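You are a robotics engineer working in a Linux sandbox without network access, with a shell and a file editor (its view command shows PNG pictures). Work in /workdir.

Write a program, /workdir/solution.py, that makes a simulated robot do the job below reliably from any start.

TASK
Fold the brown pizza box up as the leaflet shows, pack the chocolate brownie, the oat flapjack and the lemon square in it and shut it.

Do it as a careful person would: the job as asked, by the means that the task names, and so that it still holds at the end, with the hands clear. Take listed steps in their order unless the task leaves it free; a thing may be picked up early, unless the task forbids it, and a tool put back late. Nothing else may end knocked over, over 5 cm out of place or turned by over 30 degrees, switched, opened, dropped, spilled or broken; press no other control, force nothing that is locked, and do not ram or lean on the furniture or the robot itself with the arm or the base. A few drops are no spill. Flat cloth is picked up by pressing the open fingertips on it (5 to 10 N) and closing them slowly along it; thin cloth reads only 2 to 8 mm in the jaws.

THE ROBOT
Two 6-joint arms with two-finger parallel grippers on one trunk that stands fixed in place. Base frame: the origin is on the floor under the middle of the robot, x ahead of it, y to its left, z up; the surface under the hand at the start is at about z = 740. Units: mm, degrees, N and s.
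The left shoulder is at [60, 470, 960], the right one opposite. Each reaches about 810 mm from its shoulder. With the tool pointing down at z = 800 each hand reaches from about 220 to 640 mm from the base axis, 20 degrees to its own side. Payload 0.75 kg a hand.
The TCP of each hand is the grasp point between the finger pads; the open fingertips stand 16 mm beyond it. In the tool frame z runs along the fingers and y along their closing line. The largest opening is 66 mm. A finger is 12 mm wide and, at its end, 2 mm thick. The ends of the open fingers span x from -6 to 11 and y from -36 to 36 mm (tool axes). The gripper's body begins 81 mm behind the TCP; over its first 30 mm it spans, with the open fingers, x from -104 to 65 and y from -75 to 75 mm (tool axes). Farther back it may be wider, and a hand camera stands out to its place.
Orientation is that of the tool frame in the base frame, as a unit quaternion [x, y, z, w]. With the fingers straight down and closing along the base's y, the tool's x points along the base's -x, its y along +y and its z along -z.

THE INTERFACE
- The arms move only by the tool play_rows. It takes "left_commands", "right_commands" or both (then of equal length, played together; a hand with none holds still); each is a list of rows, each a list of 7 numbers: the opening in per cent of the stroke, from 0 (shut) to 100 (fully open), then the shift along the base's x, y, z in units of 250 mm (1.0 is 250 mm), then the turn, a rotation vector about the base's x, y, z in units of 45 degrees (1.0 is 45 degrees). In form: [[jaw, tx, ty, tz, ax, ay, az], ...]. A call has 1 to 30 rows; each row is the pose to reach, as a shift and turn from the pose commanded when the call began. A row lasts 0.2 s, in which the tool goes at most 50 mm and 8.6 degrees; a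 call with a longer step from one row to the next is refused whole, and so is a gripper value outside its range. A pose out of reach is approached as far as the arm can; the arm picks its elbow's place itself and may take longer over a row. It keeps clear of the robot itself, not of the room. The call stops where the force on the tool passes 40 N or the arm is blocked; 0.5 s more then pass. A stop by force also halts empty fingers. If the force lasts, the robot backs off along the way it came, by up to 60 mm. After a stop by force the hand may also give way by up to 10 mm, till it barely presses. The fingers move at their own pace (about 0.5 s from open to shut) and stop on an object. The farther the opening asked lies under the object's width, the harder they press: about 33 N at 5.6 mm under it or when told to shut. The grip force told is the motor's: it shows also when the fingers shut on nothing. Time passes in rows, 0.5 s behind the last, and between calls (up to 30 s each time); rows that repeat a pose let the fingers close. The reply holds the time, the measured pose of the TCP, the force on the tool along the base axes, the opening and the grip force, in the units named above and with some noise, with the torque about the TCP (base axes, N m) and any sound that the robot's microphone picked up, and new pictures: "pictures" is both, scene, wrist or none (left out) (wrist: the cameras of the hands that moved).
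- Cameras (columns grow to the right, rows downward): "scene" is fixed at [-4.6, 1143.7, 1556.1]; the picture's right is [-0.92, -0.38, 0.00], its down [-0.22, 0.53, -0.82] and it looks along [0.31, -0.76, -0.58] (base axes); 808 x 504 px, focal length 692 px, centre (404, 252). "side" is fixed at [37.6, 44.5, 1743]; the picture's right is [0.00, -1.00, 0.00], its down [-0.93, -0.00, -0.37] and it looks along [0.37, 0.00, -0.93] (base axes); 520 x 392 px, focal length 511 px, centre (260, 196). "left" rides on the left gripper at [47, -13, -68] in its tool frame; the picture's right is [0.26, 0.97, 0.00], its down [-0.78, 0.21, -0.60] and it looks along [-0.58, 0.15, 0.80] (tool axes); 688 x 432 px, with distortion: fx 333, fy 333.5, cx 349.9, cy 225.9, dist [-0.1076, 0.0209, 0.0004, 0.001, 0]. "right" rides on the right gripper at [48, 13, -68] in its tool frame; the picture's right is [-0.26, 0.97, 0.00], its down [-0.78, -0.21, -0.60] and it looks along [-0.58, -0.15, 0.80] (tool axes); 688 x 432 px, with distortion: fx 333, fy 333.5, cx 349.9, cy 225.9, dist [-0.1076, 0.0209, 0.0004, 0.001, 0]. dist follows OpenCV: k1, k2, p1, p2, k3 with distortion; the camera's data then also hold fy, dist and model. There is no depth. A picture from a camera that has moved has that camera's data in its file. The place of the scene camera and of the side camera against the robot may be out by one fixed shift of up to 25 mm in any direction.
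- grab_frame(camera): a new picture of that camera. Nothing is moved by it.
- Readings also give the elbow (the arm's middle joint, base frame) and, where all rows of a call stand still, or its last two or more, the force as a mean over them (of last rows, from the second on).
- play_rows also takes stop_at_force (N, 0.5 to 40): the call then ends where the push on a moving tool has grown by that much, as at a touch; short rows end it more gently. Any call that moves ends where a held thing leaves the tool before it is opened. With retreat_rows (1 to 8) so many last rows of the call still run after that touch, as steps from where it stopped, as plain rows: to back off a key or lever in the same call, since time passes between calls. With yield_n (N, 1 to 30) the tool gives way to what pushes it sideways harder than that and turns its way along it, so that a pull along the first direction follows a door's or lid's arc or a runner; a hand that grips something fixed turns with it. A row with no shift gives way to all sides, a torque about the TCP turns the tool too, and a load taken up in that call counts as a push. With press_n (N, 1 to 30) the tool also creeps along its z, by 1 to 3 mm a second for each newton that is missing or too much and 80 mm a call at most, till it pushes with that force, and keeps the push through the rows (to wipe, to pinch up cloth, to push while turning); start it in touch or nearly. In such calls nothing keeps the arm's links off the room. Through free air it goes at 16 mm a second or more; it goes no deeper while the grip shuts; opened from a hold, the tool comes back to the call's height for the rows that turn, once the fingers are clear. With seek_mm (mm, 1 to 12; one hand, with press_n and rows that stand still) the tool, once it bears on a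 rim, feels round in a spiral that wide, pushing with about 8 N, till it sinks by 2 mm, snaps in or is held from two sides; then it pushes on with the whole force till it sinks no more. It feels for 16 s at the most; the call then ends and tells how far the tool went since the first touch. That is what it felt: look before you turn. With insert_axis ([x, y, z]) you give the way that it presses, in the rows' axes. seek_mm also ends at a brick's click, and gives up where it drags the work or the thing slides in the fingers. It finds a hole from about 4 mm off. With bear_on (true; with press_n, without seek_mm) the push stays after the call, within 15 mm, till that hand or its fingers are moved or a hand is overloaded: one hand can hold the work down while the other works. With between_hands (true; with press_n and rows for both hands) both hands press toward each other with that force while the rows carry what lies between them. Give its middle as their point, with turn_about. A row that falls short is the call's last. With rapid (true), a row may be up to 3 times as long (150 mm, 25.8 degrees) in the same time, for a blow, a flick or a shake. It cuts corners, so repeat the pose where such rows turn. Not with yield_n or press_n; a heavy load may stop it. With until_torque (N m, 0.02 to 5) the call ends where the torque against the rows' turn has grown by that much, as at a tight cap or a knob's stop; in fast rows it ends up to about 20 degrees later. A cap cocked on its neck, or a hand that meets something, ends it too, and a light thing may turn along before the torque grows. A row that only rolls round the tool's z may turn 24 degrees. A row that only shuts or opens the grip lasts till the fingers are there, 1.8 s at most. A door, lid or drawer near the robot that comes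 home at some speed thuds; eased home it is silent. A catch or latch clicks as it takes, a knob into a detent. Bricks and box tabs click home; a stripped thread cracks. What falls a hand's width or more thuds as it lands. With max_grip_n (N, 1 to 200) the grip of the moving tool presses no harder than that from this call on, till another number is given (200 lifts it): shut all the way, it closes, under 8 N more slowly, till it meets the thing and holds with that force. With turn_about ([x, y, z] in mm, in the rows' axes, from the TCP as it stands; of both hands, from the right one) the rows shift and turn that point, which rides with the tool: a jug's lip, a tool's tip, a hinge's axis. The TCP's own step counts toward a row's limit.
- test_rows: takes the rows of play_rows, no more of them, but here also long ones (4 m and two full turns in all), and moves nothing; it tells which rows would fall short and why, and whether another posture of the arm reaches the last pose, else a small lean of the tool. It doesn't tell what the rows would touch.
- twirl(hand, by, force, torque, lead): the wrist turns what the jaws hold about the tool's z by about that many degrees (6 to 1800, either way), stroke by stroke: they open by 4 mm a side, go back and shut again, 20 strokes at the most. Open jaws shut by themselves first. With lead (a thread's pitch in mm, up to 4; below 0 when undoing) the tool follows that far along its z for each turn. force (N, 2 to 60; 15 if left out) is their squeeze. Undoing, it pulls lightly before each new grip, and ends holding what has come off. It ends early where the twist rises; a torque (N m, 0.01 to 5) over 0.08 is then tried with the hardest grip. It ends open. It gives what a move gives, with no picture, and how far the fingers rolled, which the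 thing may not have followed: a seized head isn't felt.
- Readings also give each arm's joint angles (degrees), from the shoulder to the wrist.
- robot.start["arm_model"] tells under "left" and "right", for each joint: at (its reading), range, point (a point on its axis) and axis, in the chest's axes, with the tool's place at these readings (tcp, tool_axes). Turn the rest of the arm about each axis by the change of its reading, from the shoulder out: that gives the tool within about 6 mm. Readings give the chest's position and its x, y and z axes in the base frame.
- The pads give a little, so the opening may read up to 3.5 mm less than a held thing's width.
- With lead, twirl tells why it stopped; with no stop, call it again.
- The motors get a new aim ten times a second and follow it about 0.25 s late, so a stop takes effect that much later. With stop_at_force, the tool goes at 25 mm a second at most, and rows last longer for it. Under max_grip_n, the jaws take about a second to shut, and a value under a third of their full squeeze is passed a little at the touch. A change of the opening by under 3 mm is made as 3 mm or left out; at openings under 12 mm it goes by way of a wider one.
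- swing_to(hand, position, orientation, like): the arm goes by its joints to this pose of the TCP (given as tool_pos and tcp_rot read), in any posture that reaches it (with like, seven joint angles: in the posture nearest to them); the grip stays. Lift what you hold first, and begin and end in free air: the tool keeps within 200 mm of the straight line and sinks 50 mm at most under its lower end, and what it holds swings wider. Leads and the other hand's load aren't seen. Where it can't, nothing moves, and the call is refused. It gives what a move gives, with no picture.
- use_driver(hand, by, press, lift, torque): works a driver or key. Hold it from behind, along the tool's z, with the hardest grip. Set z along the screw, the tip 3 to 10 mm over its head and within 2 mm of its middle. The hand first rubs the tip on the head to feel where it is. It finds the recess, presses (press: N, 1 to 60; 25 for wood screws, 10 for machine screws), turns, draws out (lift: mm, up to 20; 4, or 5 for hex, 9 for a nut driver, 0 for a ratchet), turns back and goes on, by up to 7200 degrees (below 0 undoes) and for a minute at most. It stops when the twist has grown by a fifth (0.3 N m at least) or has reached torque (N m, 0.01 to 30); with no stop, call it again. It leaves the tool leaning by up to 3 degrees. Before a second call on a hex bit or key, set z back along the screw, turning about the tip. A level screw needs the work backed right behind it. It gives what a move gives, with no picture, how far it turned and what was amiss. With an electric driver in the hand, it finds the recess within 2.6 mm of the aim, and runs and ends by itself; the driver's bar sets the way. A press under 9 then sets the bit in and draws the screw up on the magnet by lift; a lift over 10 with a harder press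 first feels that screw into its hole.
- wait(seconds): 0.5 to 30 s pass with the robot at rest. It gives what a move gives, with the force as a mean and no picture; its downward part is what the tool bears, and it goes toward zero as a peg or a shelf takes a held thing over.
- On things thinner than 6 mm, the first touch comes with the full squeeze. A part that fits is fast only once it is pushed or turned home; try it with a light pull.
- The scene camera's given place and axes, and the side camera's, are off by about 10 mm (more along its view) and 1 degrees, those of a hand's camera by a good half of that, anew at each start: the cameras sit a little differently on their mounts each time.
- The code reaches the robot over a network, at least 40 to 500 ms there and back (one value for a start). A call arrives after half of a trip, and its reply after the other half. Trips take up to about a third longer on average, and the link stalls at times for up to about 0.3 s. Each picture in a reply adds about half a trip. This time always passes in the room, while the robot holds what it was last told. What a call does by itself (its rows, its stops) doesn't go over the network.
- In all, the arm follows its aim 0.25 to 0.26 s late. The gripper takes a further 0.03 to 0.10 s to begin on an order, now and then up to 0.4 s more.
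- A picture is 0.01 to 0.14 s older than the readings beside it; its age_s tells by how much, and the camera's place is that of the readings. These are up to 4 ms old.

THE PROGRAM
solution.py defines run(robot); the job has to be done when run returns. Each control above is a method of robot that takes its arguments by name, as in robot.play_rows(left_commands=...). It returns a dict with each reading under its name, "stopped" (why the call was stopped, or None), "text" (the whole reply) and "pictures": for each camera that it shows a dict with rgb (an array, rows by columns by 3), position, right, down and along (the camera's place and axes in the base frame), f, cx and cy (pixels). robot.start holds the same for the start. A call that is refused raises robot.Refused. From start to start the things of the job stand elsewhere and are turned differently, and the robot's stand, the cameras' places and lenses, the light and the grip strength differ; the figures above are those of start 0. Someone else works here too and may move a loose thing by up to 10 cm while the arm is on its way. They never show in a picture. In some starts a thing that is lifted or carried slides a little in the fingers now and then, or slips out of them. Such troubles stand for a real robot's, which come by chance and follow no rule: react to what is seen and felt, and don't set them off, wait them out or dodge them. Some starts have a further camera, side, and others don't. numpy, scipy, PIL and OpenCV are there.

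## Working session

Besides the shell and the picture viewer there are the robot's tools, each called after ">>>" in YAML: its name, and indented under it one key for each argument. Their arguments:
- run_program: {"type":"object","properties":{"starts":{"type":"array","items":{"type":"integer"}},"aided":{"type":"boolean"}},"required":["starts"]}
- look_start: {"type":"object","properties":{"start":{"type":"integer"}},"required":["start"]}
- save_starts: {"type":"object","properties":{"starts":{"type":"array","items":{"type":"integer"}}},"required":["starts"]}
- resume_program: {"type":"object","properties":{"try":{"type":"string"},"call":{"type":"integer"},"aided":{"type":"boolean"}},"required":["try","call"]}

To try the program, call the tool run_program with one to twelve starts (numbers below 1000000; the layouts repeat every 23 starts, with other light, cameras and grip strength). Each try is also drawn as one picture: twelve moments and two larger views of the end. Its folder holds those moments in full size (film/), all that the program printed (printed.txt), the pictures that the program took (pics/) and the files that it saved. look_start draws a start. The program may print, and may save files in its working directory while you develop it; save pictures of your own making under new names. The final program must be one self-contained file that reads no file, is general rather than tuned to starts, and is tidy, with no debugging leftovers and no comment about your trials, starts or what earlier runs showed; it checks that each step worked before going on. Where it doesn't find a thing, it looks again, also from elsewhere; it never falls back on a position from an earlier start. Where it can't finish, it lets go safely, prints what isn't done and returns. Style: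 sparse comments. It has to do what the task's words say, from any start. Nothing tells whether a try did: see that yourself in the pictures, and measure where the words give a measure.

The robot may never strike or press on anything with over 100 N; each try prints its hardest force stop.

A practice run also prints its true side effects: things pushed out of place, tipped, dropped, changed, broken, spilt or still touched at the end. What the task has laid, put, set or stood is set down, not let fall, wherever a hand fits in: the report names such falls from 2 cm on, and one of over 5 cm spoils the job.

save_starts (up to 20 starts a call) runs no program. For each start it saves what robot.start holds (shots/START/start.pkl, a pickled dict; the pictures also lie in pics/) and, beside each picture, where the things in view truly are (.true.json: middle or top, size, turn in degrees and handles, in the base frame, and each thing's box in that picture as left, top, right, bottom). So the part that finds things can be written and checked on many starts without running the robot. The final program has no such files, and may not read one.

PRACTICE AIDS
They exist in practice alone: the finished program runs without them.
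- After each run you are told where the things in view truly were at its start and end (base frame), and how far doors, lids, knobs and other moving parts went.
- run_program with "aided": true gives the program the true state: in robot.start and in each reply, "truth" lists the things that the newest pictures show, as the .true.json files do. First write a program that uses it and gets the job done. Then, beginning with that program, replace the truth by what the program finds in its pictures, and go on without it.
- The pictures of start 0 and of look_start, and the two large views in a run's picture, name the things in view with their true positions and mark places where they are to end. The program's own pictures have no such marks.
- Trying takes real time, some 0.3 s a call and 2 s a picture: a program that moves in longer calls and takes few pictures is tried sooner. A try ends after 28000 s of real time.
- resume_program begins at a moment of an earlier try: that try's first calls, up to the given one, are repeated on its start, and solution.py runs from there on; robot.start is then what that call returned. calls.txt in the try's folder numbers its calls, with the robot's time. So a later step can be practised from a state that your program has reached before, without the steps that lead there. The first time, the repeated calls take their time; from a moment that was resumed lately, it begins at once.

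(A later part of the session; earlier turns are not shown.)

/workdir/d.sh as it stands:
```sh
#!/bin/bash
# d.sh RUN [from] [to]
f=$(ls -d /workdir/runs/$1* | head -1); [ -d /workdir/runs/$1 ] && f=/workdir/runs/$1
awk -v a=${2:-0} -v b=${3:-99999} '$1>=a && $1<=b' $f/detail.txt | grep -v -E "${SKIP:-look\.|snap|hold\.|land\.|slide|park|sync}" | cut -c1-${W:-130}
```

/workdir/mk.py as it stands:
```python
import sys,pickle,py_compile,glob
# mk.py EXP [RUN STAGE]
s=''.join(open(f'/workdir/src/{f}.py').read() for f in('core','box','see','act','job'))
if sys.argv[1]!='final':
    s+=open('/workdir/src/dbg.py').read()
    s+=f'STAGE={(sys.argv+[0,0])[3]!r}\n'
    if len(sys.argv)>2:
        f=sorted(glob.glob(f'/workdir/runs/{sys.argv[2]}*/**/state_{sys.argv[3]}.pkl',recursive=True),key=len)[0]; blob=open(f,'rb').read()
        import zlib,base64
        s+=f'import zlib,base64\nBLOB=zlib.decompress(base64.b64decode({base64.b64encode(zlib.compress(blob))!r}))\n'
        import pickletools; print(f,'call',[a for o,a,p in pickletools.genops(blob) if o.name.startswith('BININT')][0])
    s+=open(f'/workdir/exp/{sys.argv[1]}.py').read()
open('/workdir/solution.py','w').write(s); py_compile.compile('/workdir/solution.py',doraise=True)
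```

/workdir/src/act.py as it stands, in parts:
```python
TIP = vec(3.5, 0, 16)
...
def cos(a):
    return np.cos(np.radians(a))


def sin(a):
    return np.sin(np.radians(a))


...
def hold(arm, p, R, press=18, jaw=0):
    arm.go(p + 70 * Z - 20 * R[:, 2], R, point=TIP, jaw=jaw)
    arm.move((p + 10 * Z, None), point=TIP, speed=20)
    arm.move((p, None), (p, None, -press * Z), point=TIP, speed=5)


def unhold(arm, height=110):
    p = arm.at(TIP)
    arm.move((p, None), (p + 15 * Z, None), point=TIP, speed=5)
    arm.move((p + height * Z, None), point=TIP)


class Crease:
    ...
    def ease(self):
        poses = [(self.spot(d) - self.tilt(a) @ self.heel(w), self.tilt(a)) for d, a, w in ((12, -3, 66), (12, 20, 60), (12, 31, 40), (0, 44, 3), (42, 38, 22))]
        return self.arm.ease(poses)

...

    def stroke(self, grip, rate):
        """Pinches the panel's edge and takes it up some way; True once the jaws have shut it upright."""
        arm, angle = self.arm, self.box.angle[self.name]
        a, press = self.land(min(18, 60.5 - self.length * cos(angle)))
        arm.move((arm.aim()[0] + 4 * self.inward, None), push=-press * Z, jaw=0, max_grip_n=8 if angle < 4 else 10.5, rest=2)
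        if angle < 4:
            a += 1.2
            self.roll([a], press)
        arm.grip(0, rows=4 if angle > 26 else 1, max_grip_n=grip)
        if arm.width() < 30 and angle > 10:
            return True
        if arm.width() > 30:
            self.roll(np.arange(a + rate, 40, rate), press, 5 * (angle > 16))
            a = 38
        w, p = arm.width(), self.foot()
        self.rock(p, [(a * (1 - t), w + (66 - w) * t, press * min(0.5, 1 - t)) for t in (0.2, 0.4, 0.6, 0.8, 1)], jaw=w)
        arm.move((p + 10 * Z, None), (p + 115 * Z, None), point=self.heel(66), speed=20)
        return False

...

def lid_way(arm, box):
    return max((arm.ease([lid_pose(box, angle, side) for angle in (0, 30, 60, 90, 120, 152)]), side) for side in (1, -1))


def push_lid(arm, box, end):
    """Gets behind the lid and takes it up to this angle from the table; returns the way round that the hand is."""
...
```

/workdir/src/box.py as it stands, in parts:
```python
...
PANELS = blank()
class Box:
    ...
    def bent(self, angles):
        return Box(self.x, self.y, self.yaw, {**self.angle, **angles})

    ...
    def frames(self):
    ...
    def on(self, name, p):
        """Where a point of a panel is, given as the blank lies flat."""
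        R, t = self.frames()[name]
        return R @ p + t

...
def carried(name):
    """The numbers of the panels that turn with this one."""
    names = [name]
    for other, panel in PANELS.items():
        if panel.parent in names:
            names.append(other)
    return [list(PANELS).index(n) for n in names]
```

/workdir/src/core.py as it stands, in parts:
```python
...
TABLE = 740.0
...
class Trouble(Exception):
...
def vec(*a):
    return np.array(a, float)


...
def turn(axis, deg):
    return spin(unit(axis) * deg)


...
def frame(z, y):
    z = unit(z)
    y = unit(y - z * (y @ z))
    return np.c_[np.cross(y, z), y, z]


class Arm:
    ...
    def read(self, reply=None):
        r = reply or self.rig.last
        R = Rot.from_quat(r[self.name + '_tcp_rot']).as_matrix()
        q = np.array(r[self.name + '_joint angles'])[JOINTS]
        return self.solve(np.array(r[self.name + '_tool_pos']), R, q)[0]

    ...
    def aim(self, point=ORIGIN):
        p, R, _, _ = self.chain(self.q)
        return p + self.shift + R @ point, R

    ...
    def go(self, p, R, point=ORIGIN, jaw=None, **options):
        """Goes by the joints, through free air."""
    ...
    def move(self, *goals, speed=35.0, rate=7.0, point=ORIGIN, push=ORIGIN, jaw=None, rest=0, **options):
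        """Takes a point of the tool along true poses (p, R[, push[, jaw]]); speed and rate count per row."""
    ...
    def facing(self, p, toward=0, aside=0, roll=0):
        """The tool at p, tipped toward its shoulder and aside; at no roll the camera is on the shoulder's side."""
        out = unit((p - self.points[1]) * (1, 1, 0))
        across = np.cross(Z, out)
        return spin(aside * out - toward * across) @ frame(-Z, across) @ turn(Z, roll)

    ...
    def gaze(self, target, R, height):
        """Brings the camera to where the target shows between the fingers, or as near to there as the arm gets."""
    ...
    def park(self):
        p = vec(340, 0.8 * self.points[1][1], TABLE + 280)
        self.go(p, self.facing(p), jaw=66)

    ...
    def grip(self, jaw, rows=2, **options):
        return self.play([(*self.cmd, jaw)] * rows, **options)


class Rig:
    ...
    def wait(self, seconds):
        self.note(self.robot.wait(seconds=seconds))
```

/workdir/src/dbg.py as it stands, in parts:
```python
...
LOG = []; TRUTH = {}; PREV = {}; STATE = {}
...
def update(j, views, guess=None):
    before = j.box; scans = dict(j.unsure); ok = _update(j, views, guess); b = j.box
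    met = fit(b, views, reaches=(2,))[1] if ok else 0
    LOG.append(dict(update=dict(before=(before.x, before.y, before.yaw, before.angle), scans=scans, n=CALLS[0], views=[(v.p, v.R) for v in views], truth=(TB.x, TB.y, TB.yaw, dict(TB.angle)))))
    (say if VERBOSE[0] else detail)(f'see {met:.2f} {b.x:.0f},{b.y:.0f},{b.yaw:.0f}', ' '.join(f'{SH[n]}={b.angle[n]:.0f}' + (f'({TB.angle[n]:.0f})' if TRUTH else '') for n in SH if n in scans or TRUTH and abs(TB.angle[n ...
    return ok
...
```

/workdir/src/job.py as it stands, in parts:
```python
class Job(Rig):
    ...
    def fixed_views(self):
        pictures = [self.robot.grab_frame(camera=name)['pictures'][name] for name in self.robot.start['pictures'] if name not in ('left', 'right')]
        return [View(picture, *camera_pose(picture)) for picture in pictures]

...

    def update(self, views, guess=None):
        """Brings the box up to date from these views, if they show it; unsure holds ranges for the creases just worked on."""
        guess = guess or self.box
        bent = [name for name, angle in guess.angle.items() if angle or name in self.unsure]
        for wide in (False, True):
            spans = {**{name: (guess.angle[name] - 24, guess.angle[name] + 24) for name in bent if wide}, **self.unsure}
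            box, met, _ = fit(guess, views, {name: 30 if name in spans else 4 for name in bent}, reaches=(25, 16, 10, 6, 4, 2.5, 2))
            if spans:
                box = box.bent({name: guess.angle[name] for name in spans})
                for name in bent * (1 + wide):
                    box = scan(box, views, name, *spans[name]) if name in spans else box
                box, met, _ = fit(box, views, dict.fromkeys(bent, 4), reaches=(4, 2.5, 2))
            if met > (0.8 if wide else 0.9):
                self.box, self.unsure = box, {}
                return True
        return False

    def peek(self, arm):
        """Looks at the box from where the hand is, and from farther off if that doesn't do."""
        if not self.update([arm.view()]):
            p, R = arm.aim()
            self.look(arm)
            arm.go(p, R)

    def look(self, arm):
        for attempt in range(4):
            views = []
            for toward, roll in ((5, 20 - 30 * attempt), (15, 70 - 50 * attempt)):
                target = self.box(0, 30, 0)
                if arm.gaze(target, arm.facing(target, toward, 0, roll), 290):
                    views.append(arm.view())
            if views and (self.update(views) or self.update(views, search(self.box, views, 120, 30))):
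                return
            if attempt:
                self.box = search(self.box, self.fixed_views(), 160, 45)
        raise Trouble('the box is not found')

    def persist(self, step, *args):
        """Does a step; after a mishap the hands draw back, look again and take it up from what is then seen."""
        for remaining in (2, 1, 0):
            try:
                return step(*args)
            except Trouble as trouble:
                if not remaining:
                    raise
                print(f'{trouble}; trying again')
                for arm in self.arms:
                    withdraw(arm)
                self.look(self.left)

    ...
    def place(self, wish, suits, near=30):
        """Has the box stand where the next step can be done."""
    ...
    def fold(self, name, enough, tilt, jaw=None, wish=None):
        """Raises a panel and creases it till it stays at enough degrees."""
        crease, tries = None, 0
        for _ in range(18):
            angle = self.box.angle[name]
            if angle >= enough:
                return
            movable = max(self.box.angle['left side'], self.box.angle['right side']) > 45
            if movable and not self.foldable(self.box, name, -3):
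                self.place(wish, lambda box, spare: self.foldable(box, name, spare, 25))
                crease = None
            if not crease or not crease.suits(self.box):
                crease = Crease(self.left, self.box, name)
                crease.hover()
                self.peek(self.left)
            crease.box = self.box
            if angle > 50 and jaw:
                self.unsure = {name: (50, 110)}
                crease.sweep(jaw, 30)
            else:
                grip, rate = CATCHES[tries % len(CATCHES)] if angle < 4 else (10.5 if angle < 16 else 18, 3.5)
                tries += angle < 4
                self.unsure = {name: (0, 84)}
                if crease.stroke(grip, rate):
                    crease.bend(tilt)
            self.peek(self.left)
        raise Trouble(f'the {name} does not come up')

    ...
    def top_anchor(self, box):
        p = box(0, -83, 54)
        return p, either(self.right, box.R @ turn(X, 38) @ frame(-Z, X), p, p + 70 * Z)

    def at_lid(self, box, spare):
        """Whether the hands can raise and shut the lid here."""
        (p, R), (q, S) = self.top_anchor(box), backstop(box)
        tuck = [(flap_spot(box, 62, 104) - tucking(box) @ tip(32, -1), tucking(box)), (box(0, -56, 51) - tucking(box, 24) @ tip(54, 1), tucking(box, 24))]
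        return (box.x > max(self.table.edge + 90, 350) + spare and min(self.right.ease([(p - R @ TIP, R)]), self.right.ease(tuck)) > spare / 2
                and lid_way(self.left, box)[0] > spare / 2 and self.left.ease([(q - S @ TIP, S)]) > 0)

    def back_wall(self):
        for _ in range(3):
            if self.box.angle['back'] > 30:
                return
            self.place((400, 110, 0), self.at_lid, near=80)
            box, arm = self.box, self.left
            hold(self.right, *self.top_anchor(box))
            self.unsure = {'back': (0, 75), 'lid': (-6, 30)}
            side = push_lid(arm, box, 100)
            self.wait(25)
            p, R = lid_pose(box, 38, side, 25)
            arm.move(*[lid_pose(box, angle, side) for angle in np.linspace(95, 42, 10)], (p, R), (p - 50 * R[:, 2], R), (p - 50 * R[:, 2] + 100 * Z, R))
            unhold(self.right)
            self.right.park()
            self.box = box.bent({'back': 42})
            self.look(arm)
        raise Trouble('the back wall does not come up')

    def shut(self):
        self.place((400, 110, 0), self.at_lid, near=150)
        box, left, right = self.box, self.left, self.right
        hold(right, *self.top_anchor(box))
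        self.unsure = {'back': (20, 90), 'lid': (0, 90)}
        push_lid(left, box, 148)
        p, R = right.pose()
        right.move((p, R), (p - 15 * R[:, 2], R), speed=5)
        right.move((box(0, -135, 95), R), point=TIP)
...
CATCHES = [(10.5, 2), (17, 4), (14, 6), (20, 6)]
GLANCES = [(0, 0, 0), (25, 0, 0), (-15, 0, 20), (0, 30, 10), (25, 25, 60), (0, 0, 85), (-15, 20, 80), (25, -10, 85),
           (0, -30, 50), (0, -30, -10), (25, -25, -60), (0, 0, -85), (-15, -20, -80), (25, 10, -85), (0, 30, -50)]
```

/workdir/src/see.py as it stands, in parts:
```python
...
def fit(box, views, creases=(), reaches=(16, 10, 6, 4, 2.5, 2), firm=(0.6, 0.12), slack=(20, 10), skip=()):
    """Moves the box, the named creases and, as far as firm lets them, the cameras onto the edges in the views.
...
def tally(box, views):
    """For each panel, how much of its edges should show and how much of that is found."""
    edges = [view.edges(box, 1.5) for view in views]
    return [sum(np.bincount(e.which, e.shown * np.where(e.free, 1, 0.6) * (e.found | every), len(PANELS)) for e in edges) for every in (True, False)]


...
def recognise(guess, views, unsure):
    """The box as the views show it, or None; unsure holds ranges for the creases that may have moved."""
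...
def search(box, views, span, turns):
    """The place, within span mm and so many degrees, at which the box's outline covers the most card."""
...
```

```bash
cd /workdir; sed -n 218,330p dev/act.py; cat runs/068*/printed.txt | cut -c1-170 | tail -40; cat runs/085_start16/printed.txt | cut -c1-150 | tail -60
```

```text
def lid_pose(box, back, lid, p, Q):
    """A pose that rides on the lid, given as the lid lies flat."""
    shape = Box(box.x, box.y, box.yaw)
    shape.angle.update(back=back, lid=lid)
    R, t = shape.frames()['lid']
    return R @ p + t, R @ Q


def lift_lid(L, box):
    p, path = vec(-80, 245, 14), np.linspace(0, 72, 12)
    turns = [turn(X, -47) @ frame(-Z, s * X) for s in (1, -1)]
    rooms = [L.ease([lid_pose(box, a, 0, p - Q @ TIP, Q) for a in path]) for Q in turns]
    print(rooms)
    Q = turns[np.argmax(rooms)]
    L.go(*lid_pose(box, 0, 0, p + 70 * Z, Q), point=TIP, jaw=24)
    L.move(lid_pose(box, 0, 0, p, Q), point=TIP, speed=15)
    L.grip(0, rows=3, max_grip_n=15)
    for part in (path[:4], path[4:8], path[8:]):
        L.move(*[lid_pose(box, a, 0, p, Q) for a in part], point=TIP)
        DEBUG(L, TIP, 'lid')
    L.rig.note(L.rig.robot.wait(seconds=20))
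    L.move(*[lid_pose(box, a, 0, p, Q) for a in np.linspace(72, 42, 8)], point=TIP)
    L.grip(24)
    L.move(lid_pose(box, 40, 0, p + vec(0, 45, 50), Q), point=TIP, speed=15)
    DEBUG(L, TIP, 'let go')


def lid_push(box, angle, side, gap=0.0):
    """Where shut fingers stand to bear the lid from behind at this angle from the table."""
    back, lean = min(angle, 90), np.interp(angle, (0, 100, 180), (42, 42, 15))
    Q = box.R @ turn(X, -lean) @ frame(-Z, side * X)
    up, away = box.R @ vec(0, sin(lean), cos(lean)), box.R @ vec(0, cos(lean), -sin(lean))
    if angle < 90 - lean:
        return lid_pose(box, back, 0, vec(0, 306.5, 0), Q)[0] - 25 * up + (6 + gap) * away, Q
    reach = np.interp(angle, (100, 180), (281.5, 298))
    return lid_pose(box, back, angle - back, vec(0, reach, -gap - 6 * abs(sin(angle + lean))), Q)[0], Q


def push_lid(L, box, start, stops):
    side = max((1, -1), key=lambda s: L.ease([lid_push(box, a, s) for a in np.linspace(start, 180, 12)]))
    p, Q = lid_push(box, start, side, 30)
    L.go(p - 50 * Q[:, 2] + 90 * Z, Q, point=TIP, jaw=0)
    L.move((p - 50 * Q[:, 2], Q), (p, Q), point=TIP, speed=20)
    for end in stops:
        L.move(*[lid_push(box, a, side) for a in np.linspace(start, end, int(abs(end - start) / 4) + 2)], point=TIP)
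        DEBUG(L, TIP, f'push {end}')
        start = end
        yield side


def either(arm, p, Q):
    """Of the two ways round, the one that leaves the joints more room."""
    return max((Q, Q @ turn(Z, 180)), key=lambda S: arm.ease([(p - S @ TIP, S)]))


def tuck(g, box):
    L, R = g.left, g.right
    Q, low, back = box.R @ turn(X, 44) @ frame(-Z, Y), tip(32, -1), box.R @ Y

    def finger(lid, flap, gap=0):
        return on_panel(box, 'flap', vec(0, 334, -gap), back=90, lid=lid, flap=flap)

    rest = box.angle['flap']
    R.move((box(0, -150, 110), None), (box(0, -150, 150), Q, ORIGIN, 32), point=TIP, speed=25)
    R.move((finger(60, rest, 35), Q), (finger(60, rest, 12), None), point=low, speed=15)
    R.move((finger(60, rest), None), (finger(68, rest + 10), None, -2 * Z), point=low, speed=5, rest=1)
    DEBUG(R, low, 'on flap')
    p = L.at(TIP)
    L.move((p + 50 * Z, None), point=TIP, speed=15)
    S = max((box.R @ turn(X, -10) @ frame(-Z, s * X) for s in (1, -1)), key=lambda S: np.trace(S.T @ L.aim()[1]))
    print('tool x', S[:, 0] @ box.R)
    L.move((box(0, 130, 120), S, ORIGIN, 60), (box(0, 130, 8), None), point=TIP, speed=20)
    stop = box(0, 106, 2)
    L.move((stop + 4 * Z, None), (stop, None, -20 * Z), point=TIP, speed=6, rest=1)
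    DEBUG(L, TIP, 'stop')
    f = 0
    for lid, flap in [(70, a) for a in np.arange(rest + 20, 101, 8)] + [(72, 101)] * 3 + [(75, 101), (78, 101), (80, 100)]:
        box.x, box.y, box.yaw = TB.x, TB.y, TB.yaw
        goal = finger(lid, flap)
        f = np.clip(f + 0.14 * (goal - R.at(low)) @ back, 0, 12)
        R.move((goal, None), point=low, push=f * back - 2 * Z, speed=5, rest=1)
        DEBUG(R, low, f'tuck {lid} {flap:.0f} f{f:.1f} want {box.local(goal).round()} L {TB.local(L.at(TIP)).round()}')
    high = tip(32, 1)
    p = R.at(high)
    R.move((p - Q @ tip(52, 1), None, -3 * Z, 52), speed=3, rest=1)
    DEBUG(R, tip(52, 1), 'off')
    R.move((box(0, -60, 62), None), point=tip(52, 1), speed=4, push=-4 * Z, rest=1)
    DEBUG(R, tip(52, 1), 'down')
    R.move((box(0, -60, 51), None), point=tip(52, 1), speed=4, push=-4 * Z, rest=1)
    DEBUG(R, tip(52, 1), 'down')
    g.note(g.robot.wait(seconds=20))
    R.move((box(0, -65, 70), None), (box(0, -90, 130), None), point=tip(52, 1), speed=10)
    DEBUG(R, TIP, 'up')
    L.move((L.at(TIP), None), (box(0, 125, 10), None), (box(0, 135, 130), None), point=TIP, speed=15)
4  box 433,95,-5 LS=90 RS=90 FW=89 WT=93 IW=86 FL=50 LW=90 RW=96 LFE=90 LBE=90 RBE=90
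8 hold r[  1 -83  54] F[-1 -3 23] w0/24 BW=41
12 push 152 l[  1 -44 121] F[-10   7   0] w1/0 BW=90 LID=62
15 alone l[  1 -45 121] F[-8  6  0] w1/0 box 433,94,-5
19 on flap r[  1 -92  92] F[1 2 3] w33/0 LID=71 FL=52
tool x [-0.  -1.   0.2]
23 stop l[ -2 108   1] F[-13   6  28] w59/0
25 tuck 70 70 f0.6 want [  0. -89.  86.] L [ -1. 104.   1.] r[  0 -95  81] F[-5 -8  3] w33/0 box 432,98,-5 LID=74
27 tuck 70 78 f1.8 want [ -0. -86.  83.] L [-1. 96.  1.] r[  1 -95  78] F[-5 -9  4] w33/0 box 431,107,-6 FL=54
29 tuck 70 86 f3.6 want [ -0. -82.  81.] L [-2. 96.  1.] r[  0 -84  77] F[ -6 -11   3] w33/1 box 432,107,-6 LID=73 FL=82
31 tuck 70 94 f4.3 want [ -0. -78.  80.] L [-2. 96.  1.] r[  1 -81  76] F[ -8 -15   6] w34/2 LID=77 FL=80
33 tuck 72 101 f5.1 want [  0. -76.  73.] L [-2. 96.  1.] r[  7 -82  71] F[ -6 -18   8] w34/3 FW=90 FL=81
35 tuck 72 101 f6.0 want [  0. -76.  73.] L [-1. 96.  1.] r[  0 -75  71] F[ -5 -12   4] w31/1 box 431,107,-6 FW=89 LID=73 FL=104
37 tuck 72 101 f5.9 want [  0. -76.  73.] L [-1. 96.  1.] r[ -1 -75  71] F[ 3 -3  2] w31/1
39 tuck 75 101 f5.7 want [ -0. -77.  64.] L [-1. 96.  1.] r[ -2 -75  62] F[ 3 -3  4] w31/2 LID=77 FL=106
41 tuck 78 101 f5.4 want [ -0. -77.  55.] L [-1. 96.  1.] r[ -2 -76  53] F[ 2 -4  4] w31/2 LID=80
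43 tuck 80 100 f5.1 want [  0. -78.  50.] L [-1. 96.  1.] r[ -2 -77  49] F[ 3 -2  6] w31/2 LID=82 FL=104
45 off r[ -3 -42  86] F[ 5 10 13] w50/0 box 431,105,-6 BW=87 LID=83 FL=98
47 down r[ -2 -43  86] F[ 3  8 20] w49/0 box 430,105,-6 z0 t1
49 down r[ -1 -42  86] F[-7 -4 27] w49/0 FL=100
52 up r[ -1 -80 108] F[ 7  8 -5] w52/0 box 426,78,-4 WT=94 IW=85 BW=86 LID=81 FL=91
55  box 426,78,-4 LS=90 RS=90 FW=89 WT=94 IW=85 BW=86 LID=81 FL=91 LW=90 RW=96 LFE=90 LBE=89 RBE=89
58  box 426,78,-4 LS=90 RS=90 FW=89 WT=94 IW=85 BW=86 LID=81 FL=91 LW=90 RW=96 LFE=90 LBE=89 RBE=89
61  box 426,78,-4 LS=90 RS=90 FW=89 WT=94 IW=85 BW=86 LID=81 FL=91 LW=90 RW=96 LFE=90 LBE=89 RBE=89
309 see 1.02 400,152,-0 
311 see 1.06 400,153,0 
320 see 1.07 397,153,1 LW=-0(0)
329 see 1.07 395,153,2 LW=-0(7)
338 see 1.05 400,152,1 LW=23(24)
346 see 1.08 400,152,1 LW=34(34)
356 see 1.05 407,151,1 LW=68(68)
364 see 1.10 412,149,0 LW=94(96) RBE=94(90)
366 see 1.02 411,151,0 
375 see 0.98 417,152,-1 RW=-0(0)
384 see 1.00 415,150,0 RW=-0(6)
393 see 1.00 415,149,2 RW=21(17)
401 see 1.00 413,148,3 RW=35(30)
411 see 1.03 407,150,3 RW=69(69)
419 see 0.93 405,150,4 RW=97(97)
421 see 1.00 405,148,4 
431 see 1.00 402,154,4 FL=-1(0)
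440 see 1.00 401,157,4 FL=-0(0)
449 see 1.00 402,152,4 FL=10(15)
458 see 0.90 406,138,4 LS=64(89) RS=65(89) FW=65(89) WT=66(90) IW=66(89) FL=15(34) LW=74(96) LFE=67(90) RFE=64(90) LBE=65(91) RBE=66(90)
466 see 0.00 406,138,4 LS=64(89) RS=65(89) FW=65(89) WT=66(90) IW=66(89) FL=15(64) LW=74(96) LFE=67(90) RFE=64(90) LBE=65(91) RBE=66(90)
470 see 1.03 400,134,4 WT=42(90) IW=62(89) FL=0(64) LFE=82(90) RFE=79(90)
480 see 0.00 400,134,4 WT=42(90) IW=62(89) FL=0(66) LFE=82(90) RFE=79(90)
484 see 1.03 398,139,4 WT=41(90) IW=60(89) FL=0(66) LFE=82(90) RFE=80(90)
493 see 0.00 398,139,4 WT=41(90) IW=60(89) FL=0(66) LFE=82(90) RFE=80(90)
497 see 1.02 394,148,5 WT=41(90) IW=59(89) FL=0(66) LFE=82(90) RFE=81(90)
506 see 0.00 394,148,5 WT=41(90) IW=59(89) FL=0(66) LFE=82(90) RFE=81(90)
510 see 1.02 392,160,4 WT=41(90) IW=59(89) FL=0(66) LFE=82(90) RFE=81(90)
519 see 0.00 392,160,4 WT=41(90) IW=59(89) FL=0(66) LFE=82(90) RFE=81(90)
523 see 1.03 390,167,4 WT=41(90) IW=58(89) FL=0(66) LFE=82(90) RFE=81(90)
532 see 0.00 390,167,4 WT=41(90) IW=58(89) FL=0(66) LFE=82(90) RFE=81(90)
536 see 1.04 388,174,4 WT=41(90) IW=58(89) FL=69(66) LFE=82(90) RFE=81(90)
537 == lid_edges box 388,174,4 LS=89 RS=90 FW=90 WT=41(90) IW=58(89) FL=69(66) LW=97 RW=97 LFE=82(90) RFE=81(90) LBE=89 RBE=90
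554 see 0.96 389,175,3 WT=42(90) IW=59(89) BW=10(-0) LID=3(24) FL=69(63) LFE=82(90) RFE=81(90)
572 see 0.98 388,175,3 WT=43(90) IW=59(89) BW=7(-0) LID=9(23) FL=69(63) LFE=82(90) RFE=81(90)
590 see 0.97 388,175,3 WT=43(90) IW=58(89) BW=7(-0) LID=9(24) FL=69(63) LFE=82(90) RFE=81(90)
the back wall does not come up; trying again
596 see 0.98 388,175,3 WT=43(90) IW=58(89) BW=6(-0) LID=10(24) FL=69(63) LFE=82(90) RFE=81(90)
614 see 0.96 389,176,3 WT=43(90) IW=58(89) BW=8(-0) LID=9(26) FL=69(62) LFE=82(90) RFE=81(90)
632 see 0.97 388,176,3 WT=44(90) IW=58(89) BW=8(-0) LID=10(26) FL=69(62) LFE=82(90) RFE=81(90)
650 see 0.98 388,175,3 WT=44(90) IW=58(89) BW=7(-0) LID=12(27) FL=69(60) LFE=82(90) RFE=81(90)
the back wall does not come up; trying again
656 see 0.98 388,175,3 WT=44(90) IW=58(89) BW=7(-0) LID=13(27) FL=69(60) LFE=82(90) RFE=81(90)
674 see 0.97 388,175,3 WT=44(90) IW=57(89) BW=8(-0) LID=12(28) FL=69(61) LFE=82(90) RFE=81(90)
692 see 0.97 388,176,3 WT=45(90) IW=57(89) BW=8(-0) LID=12(28) FL=69(61) LFE=82(90) RFE=81(90)
710 see 0.97 388,175,3 WT=45(90) IW=57(89) BW=8(-1) LID=12(29) FL=69(60) LFE=82(90) RFE=81(90)
710 TROUBLE the back wall does not come up ['persist', 'back_wall']
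```

```bash
cd /workdir; python3 - <<'E'
import re
j=open('src/job.py').read()
a=j.index('    def update(self, views'); b=j.index('    def persist(')
j=j[:a]+'''    def update(self, views, guess=None):
        """Brings the box up to date if these views show it; True once they also show the creases that were last worked on."""
        box = recognise(guess or self.box, views, self.unsure)
        if box:
            shown, found = tally(box, views)
            clear = [name for name in self.unsure for some in [carried(name)] if found[some].sum() > max(7, 0.6 * shown[some].sum())]
            self.box = box.bent({name: self.box.angle[name] for name in self.unsure if name not in clear})
            if len(clear) == len(self.unsure):
                self.unsure = {}
                return True
        return None if box is None else False

    def peek(self, arm):
        """Looks at the box from where the hand is, and from farther off if that doesn't do."""
        view = arm.view()
        if not self.update([view]):
            p, R = arm.aim()
            self.look(arm, view)
            arm.go(p, R)

    def look(self, arm, *views):
        """Looks at the box from one side after another till it is made out."""
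        placed = False
        for i, (toward, aside, roll) in enumerate(LOOKS):
            spots = [self.box.on(name, PANELS[name].hinge) for name in self.unsure] * 2 + [self.box(0, 30, 0)]
            target = vec(*np.mean(spots, 0)[:2], TABLE)
            if arm.gaze(target, arm.facing(target, toward, aside, roll), 290):
                views = *views[-2:], arm.view()
            if len(views) > 1:
                seen = self.update(views)
                if seen is None:
                    seen = self.update(views, search(self.box, views, 120, 30))
                if seen:
                    return
                placed |= seen is not None
            if i % 3 == 2 and not placed:
                self.box, views = search(self.box, self.fixed_views(), 160, 45), ()
        if not placed:
            raise Trouble('the box is not found')
        self.unsure = {}

'''+j[b:]
j=j.replace("GLANCES = [","LOOKS = [(5, 0, 20), (15, 0, 70), (5, 0, -40), (20, 20, 20), (15, -20, -70), (-10, 0, 0), (25, 0, -10), (0, 20, 85), (0, -20, 40)]\nGLANCES = [")
j=j.replace('''                if crease.stroke(grip, rate):''','''                if crease.stroke(grip, rate, 40 if jaw or angle < 10 else 30 if angle < 22 else 10):''')
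a=j.index('    def back_wall('); b=j.index('    def shut(')
j=j[:a]+'''    def back_wall(self):
        for _ in range(4):
            if self.box.angle['back'] > 46:
                return
            self.place((400, 110, 0), self.at_lid, near=80)
            box, arm = self.box, self.left
            hold(self.right, *self.top_anchor(box))
            self.unsure = {'back': (0, 75), 'lid': (-6, 30)}
            if box.angle['back'] < 25:
                lift_lid(arm, box)
                self.box = box.bent({'back': 42})
            else:
                side = push_lid(arm, box, 100)
                self.wait(25)
                p, R = lid_pose(box, 45, side, 25)
                arm.move(*[lid_pose(box, angle, side) for angle in np.linspace(95, 48, 10)], (p, R), (p - 50 * R[:, 2], R), (p - 50 * R[:, 2] + 100 * Z, R))
                self.box = box.bent({'back': 54})
            unhold(self.right)
            self.right.park()
            self.look(arm)
        raise Trouble('the back wall does not come up')

'''+j[b:]
j=j.replace("and lid_way(self.left, box)[0] > spare / 2 and","and min(lid_way(self.left, box)[0], wing_way(self.left, box)[0]) > spare / 2 and")
open('src/job.py','w').write(j)
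s=open('src/act.py').read()
s=s.replace("def stroke(self, grip, rate):","def stroke(self, grip, rate, most):").replace("""            self.roll(np.arange(a + rate, 40, rate), press, 5 * (angle > 16))
            a = 38""","""            self.roll(np.arange(a + rate, most, rate), press, 5 * (angle > 16))
            a = most - 2""")
a=s.index('def lid_pose('); b=s.index('def lid_way(')
s=s[:a]+'''def wing_pose(box, angle, along, side, rise=0.0):
    """The hand on the left wing, with the back wall and the lid in line at this angle."""
    R, t = box.bent({'back': angle, 'lid': 0}).frames()['lid']
    Q = R @ turn(X, -47) @ frame(-Z, side * X)
    return R @ vec(-80, along, 14) + t + rise * Z - Q @ TIP, Q


def wing_way(arm, box):
    return max((min(arm.ease([wing_pose(box, angle, along, side) for angle in (0, 24, 48, 72)]), 10), along, side) for along in (245, 205) for side in (1, -1))


def lift_lid(arm, box):
    """Creases the back wall by the lid's wing; a push from below would bend the lid's own crease."""
    way, start = wing_way(arm, box)[1:], box.angle['back']
    arm.go(*wing_pose(box, start, *way, 70), jaw=28)
    arm.move(wing_pose(box, start, *way), speed=15)
    arm.grip(0, rows=4, max_grip_n=15)
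    arm.move(*[wing_pose(box, angle, *way) for angle in np.linspace(start, 72, 16)], rest=1)
    arm.rig.wait(20)
    arm.move(*[wing_pose(box, angle, *way) for angle in np.linspace(72, 42, 8)])
    arm.grip(28, rows=3)
    p, R = arm.aim()
    arm.move((p - 60 * R[:, 2], R), speed=15)


def lid_pose(box, angle, side, gap=0.0):
    """Where shut fingers stand to bear the lid from behind at this angle from the table."""
    lean = np.interp(angle, (100, 180), (42, 15))
    R = box.R @ turn(X, -lean) @ frame(-Z, side * X)
    shape, up, away = box.bent({'back': min(angle, 90), 'lid': max(angle - 90, 0)}), -R[:, 2], box.R @ vec(0, cos(lean), -sin(lean))
    if angle < 90 - lean:
        p = shape.on('lid', vec(0, 306.5, 0)) - 25 * up + (6 + gap) * away
    else:
        p = shape.on('lid', vec(0, np.interp(angle, (48, 80, 100, 150), (281.5, 215, 215, 298)), -gap - 6 * abs(sin(angle + lean))))
    return p - R @ TIP, R


'''+s[b:]
s=s.replace("for angle in (0, 30, 60, 90, 120, 152)]","for angle in (40, 60, 90, 120, 152)]")
open('src/act.py','w').write(s)
d=open('src/dbg.py').read()
d=d.replace("met = fit(b, views, reaches=(2,))[1] if ok else 0\n","")
d=d.replace("    LOG.append(dict(update=","LOG.append(dict(update=").replace("f'see {met:.2f} {b.x:.0f}","f'see{len(views)} {ok} {b.x:.0f}")
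open('src/dbg.py','w').write(d)
E
grep -n -A6 "^def update" src/dbg.py | cut -c1-120; python3 mk.py b 083_start16 latch
```

```text
76:def update(j, views, guess=None):
77-    before = j.box; scans = dict(j.unsure); ok = _update(j, views, guess); b = j.box
78-    LOG.append(dict(update=dict(before=(before.x, before.y, before.yaw, before.angle), scans=scans, n=CALLS[0], views
79-    (say if VERBOSE[0] else detail)(f'see{len(views)} {ok} {b.x:.0f},{b.y:.0f},{b.yaw:.0f}', ' '.join(f'{SH[n]}={b.an
80-    return ok
81-Job.update = update
82-_follow = Arm.follow
/workdir/runs/083_start16/state_latch.pkl call 299
```

>>> resume_program:
  try: "083_start16"
  call: 299
  aided: true

```text
start 16: the program ran to its end; ended at 3165 s after 751 calls; force stops 0; side effects: none; picture: runs/086_start16/film.png
truly, at the start (base frame, mm): brown pizza box middle [361.0, 100.0, 741.0], turned -25.0 degrees; chocolate brownie middle [534.0, -275.0, 758.0], turned -6.0 degrees; brown pizza box inside top [362.0, 102.0, 743.0], turned -25.0 degrees; oat flapjack middle [551.0, -197.0, 757.0], turned -16.0 degrees; lemon square middle [568.0, -118.0, 757.0], turned -9.0 degrees; brown pizza box front wall middle [313.0, -2.0, 741.0], turned to -0.0 degrees (shut 90.0, open 0.0); brown pizza box wall top middle [301.0, -27.0, 741.0], turned to -0.0 degrees (shut 90.0, open 0.0); brown pizza box right side middle [459.0, 54.0, 741.0], turned to 0.0 degrees (shut 90.0, open 0.0); brown pizza box left side middle [263.0, 147.0, 741.0], turned to 0.0 degrees (shut 90.0, open 0.0); brown pizza box inner wall middle [290.0, -51.0, 741.0], turned to 0.0 degrees (shut 90.0, open 0.0); brown pizza box right front ear middle [410.0, -49.0, 741.0], turned to -0.0 degrees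 (shut 90.0, open 0.0); brown pizza box left front ear middle [214.0, 43.0, 741.0], turned to -0.0 degrees (shut 90.0, open 0.0); brown pizza box back wall middle [409.0, 203.0, 741.0], turned to -0.0 degrees (shut 90.0, open 0.0); brown pizza box right back ear middle [507.0, 156.0, 741.0], turned to 0.0 degrees (shut 90.0, open 0.0); brown pizza box left back ear middle [311.0, 248.0, 741.0], turned to 0.0 degrees (shut 90.0, open 0.0); brown pizza box lid middle [455.0, 301.0, 741.0], turned to 0.0 degrees (shut 90.0, open 0.0)
truly, at the end (base frame, mm): brown pizza box middle [402.0, 109.0, 741.0], turned 0.0 degrees; chocolate brownie middle [534.0, -275.0, 758.0], turned -6.0 degrees; brown pizza box inside top [402.0, 111.0, 743.0], turned 0.0 degrees; oat flapjack middle [551.0, -197.0, 757.0], turned -16.0 degrees; lemon square middle [568.0, -118.0, 757.0], turned -9.0 degrees; brown pizza box lid flap middle [400.0, 361.0, 903.0], turned to 49.0 degrees (shut 90.0, open 0.0); brown pizza box left lid wing middle [321.0, 288.0, 844.0], turned to 89.9 degrees (shut 90.0, open 0.0); brown pizza box lid middle [401.0, 298.0, 828.0], turned to -0.1 degrees (shut 90.0, open 0.0); brown pizza box right lid wing middle [479.0, 289.0, 844.0], turned to 95.0 degrees (shut 90.0, open 0.0); brown pizza box left back ear middle [344.0, 194.0, 766.0], turned to 90.0 degrees (shut 90.0, open 0.0); brown pizza box back wall middle [401.0, 216.0, 757.0], turned to 41.0 degrees (shut 90.0, open 0.0); brown pizza box right back ear middle [459.0, 195.0, 766.0], turned to 90.0 degrees (shut 90.0, open 0.0); brown pizza box left side middle [318.0, 109.0, 766.0], turned to 89.4 degrees (shut 90.0, open 0.0); brown pizza box right side middle [486.0, 110.0, 766.0], turned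 to 89.2 degrees (shut 90.0, open 0.0); brown pizza box wall top middle [403.0, 23.0, 790.0], turned to 90.5 degrees (shut 90.0, open 0.0); brown pizza box inner wall middle [402.0, 27.0, 766.0], turned to 88.7 degrees (shut 90.0, open 0.0)
truly, parts that move: brown pizza box front wall turns from 90 (shut) to 0 (open) degrees: -0 at the start, -0 to 89.9 on the way, 89.4 at the end; brown pizza box wall top turns from 90 (shut) to 0 (open) degrees: -0 at the start, -0 to 90.5 on the way, 90.5 at the end; brown pizza box right side turns from 90 (shut) to 0 (open) degrees: 0 at the start, 0 to 89.3 on the way, 89.2 at the end; brown pizza box left side turns from 90 (shut) to 0 (open) degrees: 0 at the start, 0 to 89.6 on the way, 89.4 at the end; brown pizza box inner wall turns from 90 (shut) to 0 (open) degrees: 0 at the start, 0 to 89 on the way, 88.7 at the end; brown pizza box right front ear turns from 90 (shut) to 0 (open) degrees: -0 at the start, -0 to 89.8 on the way, 89.6 at the end; brown pizza box left front ear turns from 90 (shut) to 0 (open) degrees: -0 at the start, -0 to 89.7 on the way, 89.6 at the end; brown pizza box back wall turns from 90 (shut) to 0 (open) degrees: -0 at the start, -0.2 to 90.5 on the way, 41 at the end
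,6 FL=29(28) RBE=94(89)
623 see2 True 379,81,6 FL=30(28) RBE=94(89)
632 see1 None 379,81,6 FL=30(28) RBE=94(89)
634 see2 True 378,77,6 FL=29(28) RBE=94(89)
643 see1 None 378,77,6 FL=29(28) RBE=94(89)
645 see2 True 380,71,6 FL=29(28) RBE=94(89)
the flap does not come up; trying again
655 see2 True 380,70,6 
657 see1 True 380,71,6 
665 see1 None 380,71,6 FL=29(28)
667 see2 True 379,66,6 FL=29(28)
676 see1 None 379,66,6 FL=29(28)
678 see2 True 380,61,6 FL=29(28) RBE=93(89)
687 see1 None 380,61,6 FL=29(28) RBE=93(89)
689 see2 True 380,54,6 FL=28(28) RBE=94(89)
698 see1 None 380,54,6 FL=28(28) RBE=94(89)
700 see2 True 381,50,6 FL=27(28) RBE=94(89)
709 see1 None 381,50,6 FL=27(28) RBE=94(89)
711 see2 True 381,47,6 FL=27(28) RBE=94(89)
720 see1 None 381,47,6 FL=27(28) RBE=94(89)
722 see2 True 380,44,5 FL=27(28) RBE=94(89)
731 see1 None 380,44,5 FL=27(27) RBE=94(89)
733 see2 True 381,39,5 FL=27(27) RBE=94(89)
742 see1 None 381,39,5 FL=27(28) RBE=94(89)
744 see2 True 381,34,5 FL=27(28) RBE=94(89)
753 see1 None 381,34,5 FL=27(28) RBE=94(89)
755 see2 True 382,28,5 FL=27(28) RBE=94(89)
764 see1 None 382,28,5 FL=27(28) RBE=94(89)
766 see2 True 382,25,5 FL=27(28) RBE=94(89)
775 see1 None 382,25,5 FL=27(28) RBE=94(89)
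777 see2 True 381,22,5 FL=27(28) RBE=94(89)
786 see1 None 381,22,5 FL=27(27) RBE=94(89)
788 see2 True 381,19,5 FL=26(27) RBE=94(89)
797 see1 None 381,19,5 FL=26(28) RBE=94(89)
799 see2 True 381,13,5 FL=27(28) RBE=94(89)
808 see1 None 381,13,5 FL=27(28) RBE=94(89)
810 see2 True 381,9,5 FL=27(28) RBE=94(89)
819 see1 None 381,9,5 FL=27(49) RBE=94(89)
821 see2 True 380,11,4 FL=49(49) RBE=94(89)
822 == lid_edges box 380,11,4 LS=89 RS=90 FW=89 WT=90 IW=90 FL=49 LW=97 RW=96 LFE=91 RFE=88 LBE=89 RBE=94(89)
832 see2 True 401,109,-0 
850 see2 True 402,109,-0 BW=24(25) LID=-0(-1)
868 see2 True 402,109,-0 BW=27(28) LID=1(-1)
885 see2 True 402,110,-0 BW=41(41) LID=0(-0)
902 see2 True 403,111,0 BW=41(41) LID=0(-0)
the back wall does not come up; trying again
908 see2 True 402,110,0 
925 see2 True 402,110,0 BW=41(41) LID=0(-0)
942 see2 True 403,112,0 BW=41(41) LID=0(-0)
959 see2 True 403,112,0 BW=41(41) LID=0(-0)
976 see2 True 404,113,0 BW=41(41) LID=0(-0)
the back wall does not come up; trying again
982 see2 True 404,112,1 
999 see2 True 404,113,0 BW=41(41) LID=0(-0)
1016 see2 True 404,113,0 BW=42(41) LID=-0(-0)
1033 see2 True 404,115,0 BW=42(41) LID=-0(-0)
1050 see2 True 404,115,1 BW=42(41) LID=-0(-0)
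1050 TROUBLE the back wall does not come up ['persist', 'back_wall']
```

```bash
cd /workdir; head -50 runs/086_start16/printed.txt | cut -c1-110; ./d.sh 086 825 903 | cut -c1-125
```

```text
309 see2 True 400,153,0 
311 see1 True 400,153,0 
320 see1 True 397,154,2 LW=-4(0)
329 see1 True 397,155,2 LW=8(10)
337 see1 True 399,154,1 LW=30(29)
345 see1 True 395,155,1 LW=63(63)
353 see1 True 398,155,1 LW=99(98)
355 see1 True 398,156,1 
364 see1 None 398,156,1 RW=0(0)
366 see2 True 400,156,0 RW=-0(0)
376 see1 None 400,156,0 RW=-0(0)
378 see2 True 397,155,2 RW=-0(0)
388 see1 None 397,155,2 RW=-0(4)
390 see2 True 397,156,2 RW=4(4)
400 see1 None 397,156,2 RW=4(16)
402 see2 True 395,154,3 RW=16(16)
411 see1 None 395,154,3 RW=16(26)
413 see2 True 393,152,4 RW=25(26)
422 see1 None 393,152,4 RW=25(35)
424 see2 True 392,151,5 RW=33(35)
435 see1 True 381,152,5 RW=62(63)
443 see1 True 377,154,5 RW=97(95)
445 see1 True 378,152,5 
454 see1 None 378,152,5 FL=0(1)
456 see2 True 376,161,5 FL=0(1)
466 see1 None 376,161,5 FL=0(17)
468 see2 True 376,155,6 FL=15(17)
477 see1 None 376,155,6 FL=15(28)
479 see2 True 377,151,6 FL=29(28)
488 see1 None 377,151,6 FL=29(28)
490 see2 True 376,147,6 FL=29(28)
499 see1 None 376,147,6 FL=29(27)
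501 see2 True 375,145,6 FL=28(27)
511 see1 None 375,145,6 FL=28(28)
513 see2 True 376,136,6 FL=29(28)
522 see1 None 376,136,6 FL=29(27)
524 see2 True 376,133,6 FL=28(27)
533 see1 None 376,133,6 FL=28(28)
535 see2 True 376,126,6 FL=30(28)
544 see1 None 376,126,6 FL=30(28)
546 see2 True 377,118,6 FL=30(28)
555 see1 None 377,118,6 FL=30(27)
557 see2 True 377,113,7 FL=30(27)
566 see1 None 377,113,7 FL=30(28)
568 see2 True 378,106,6 FL=30(28)
577 see1 None 378,106,6 FL=30(28)
579 see2 True 378,102,6 FL=30(28) RBE=93(89)
588 see1 None 378,102,6 FL=30(27) RBE=93(89)
590 see2 True 378,99,7 FL=28(27) RBE=93(89)
599 see1 None 378,99,7 FL=28(27) RBE=93(89)
832 see2 True 401,109,-0 
836 back_wall.lift_lid.go l[-79 245  85] F[2 0 3] w27/0
837 back_wall.lift_lid.move l[-80 245  14] F[-3  0  3] w27/0
838 back_wall.lift_lid.grip l[-77 246  13] F[-3 -1  2] w2/17 T 400,104,-1 LW=89
839 back_wall.lift_lid.move l[-79 127 154] F[-5  8  1] w2/16 T 399,104,-1 LID=10 LW=90
840 back_wall.lift_lid.wait
841 back_wall.lift_lid.move l[-79 197 116] F[ 6 -1  2] w2/17 LID=7
842 back_wall.lift_lid.grip l[-78 196 116] F[ 5 -3 -1] w28/0 LID=-1
843 back_wall.lift_lid.move l[-80 203 173] F[ 1  0 -5] w28/0
850 see2 True 402,109,-0 BW=24(25) LID=-0(-1)
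854 back_wall.lift_lid.go l[-79 225 148] F[ 1 -1  2] w30/0
855 back_wall.lift_lid.move l[-79 226  78] F[2 0 3] w27/0
856 back_wall.lift_lid.grip l[-81 226  76] F[2 2 3] w2/18 T 399,104,0
857 back_wall.lift_lid.move l[-80 128 154] F[-6  8  0] w2/18 LID=3
858 back_wall.lift_lid.wait
859 back_wall.lift_lid.move l[-80 197 115] F[ 6 -3 -1] w2/18
860 back_wall.lift_lid.grip l[-80 197 115] F[ 3 -2 -4] w28/0 LID=-1
861 back_wall.lift_lid.move l[-80 202 174] F[ 0 -1 -4] w28/0
868 see2 True 402,109,-0 BW=27(28) LID=1(-1)
872 back_wall.push_lid.go l[-20 287 186] F[-6 -1 -1] w0/14
873 back_wall.push_lid.go l[ -1 323 189] F[-5 -2  0] w0/14
874 back_wall.push_lid.move l[  0 288  62] F[1 0 3] w0/14
875 back_wall.push_lid.move l[ -4 249 108] F[ 0  0 -6] w0/13 LID=1
876 back_wall.push_lid.move l[  2  82 127] F[-6  4  1] w0/13 BW=90 LID=8 RBE=90
877 back_wall.wait
878 back_wall.move l[  0 284 251] F[ 0 -1 -4] w0/13 LID=-0
885 see2 True 402,110,-0 BW=41(41) LID=0(-0)
889 back_wall.push_lid.go l[-23 263 214] F[-7 -1 -2] w0/26
890 back_wall.push_lid.go l[  0 293 232] F[-7 -2 -1] w0/26
891 back_wall.push_lid.move l[  0 260 106] F[1 1 4] w0/26
892 back_wall.push_lid.move l[  1 209 141] F[ 1  0 -4] w0/26
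893 back_wall.push_lid.move l[  2  82 127] F[-7  4  2] w0/26 BW=90 LID=8
894 back_wall.wait
895 back_wall.move l[  0 284 250] F[ 1  0 -4] w0/26 LID=-0
902 see2 True 403,111,0 BW=41(41) LID=0(-0)
```

```bash
cd /workdir; python3 - <<'E'
j=open('src/job.py').read()
j=j.replace("crease, tries = None, 0\n","crease, tries, late = None, 0, 0\n")
j=j.replace("""                tries += angle < 4
""","""                tries, late = tries + (angle < 4), late + (angle >= 22)
""")
j=j.replace("30 if angle < 22 else 10):","30 if angle < 22 else min(13 + 5 * late, 40)):")
j=j.replace("if self.box.angle['back'] > 46:","if self.box.angle['back'] > 34:").replace("if box.angle['back'] < 25:","if box.angle['back'] < 16:")
j=j.replace("self.box = box.bent({'back': 42})","self.box = box.bent({'back': 25})").replace("self.box = box.bent({'back': 54})","self.box = box.bent({'back': 41})")
j=j.replace("p, R = lid_pose(box, 45, side, 25)","p, R = lid_pose(box, 40, side, 25)").replace("np.linspace(95, 48, 10)","np.linspace(95, 42, 10)")
open('src/job.py','w').write(j)
s=open('src/act.py').read()
s=s.replace("np.linspace(start, 72, 16)], rest=1)","np.linspace(start, 76, 16)], rest=1)").replace("np.linspace(72, 42, 8)])","np.linspace(76, 30, 10)])").replace("for angle in (0, 24, 48, 72)]","for angle in (0, 25, 50, 76)]")
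open('src/act.py','w').write(s)
E
python3 mk.py b 083_start16 latch
```

```text
/workdir/runs/083_start16/state_latch.pkl call 299
```

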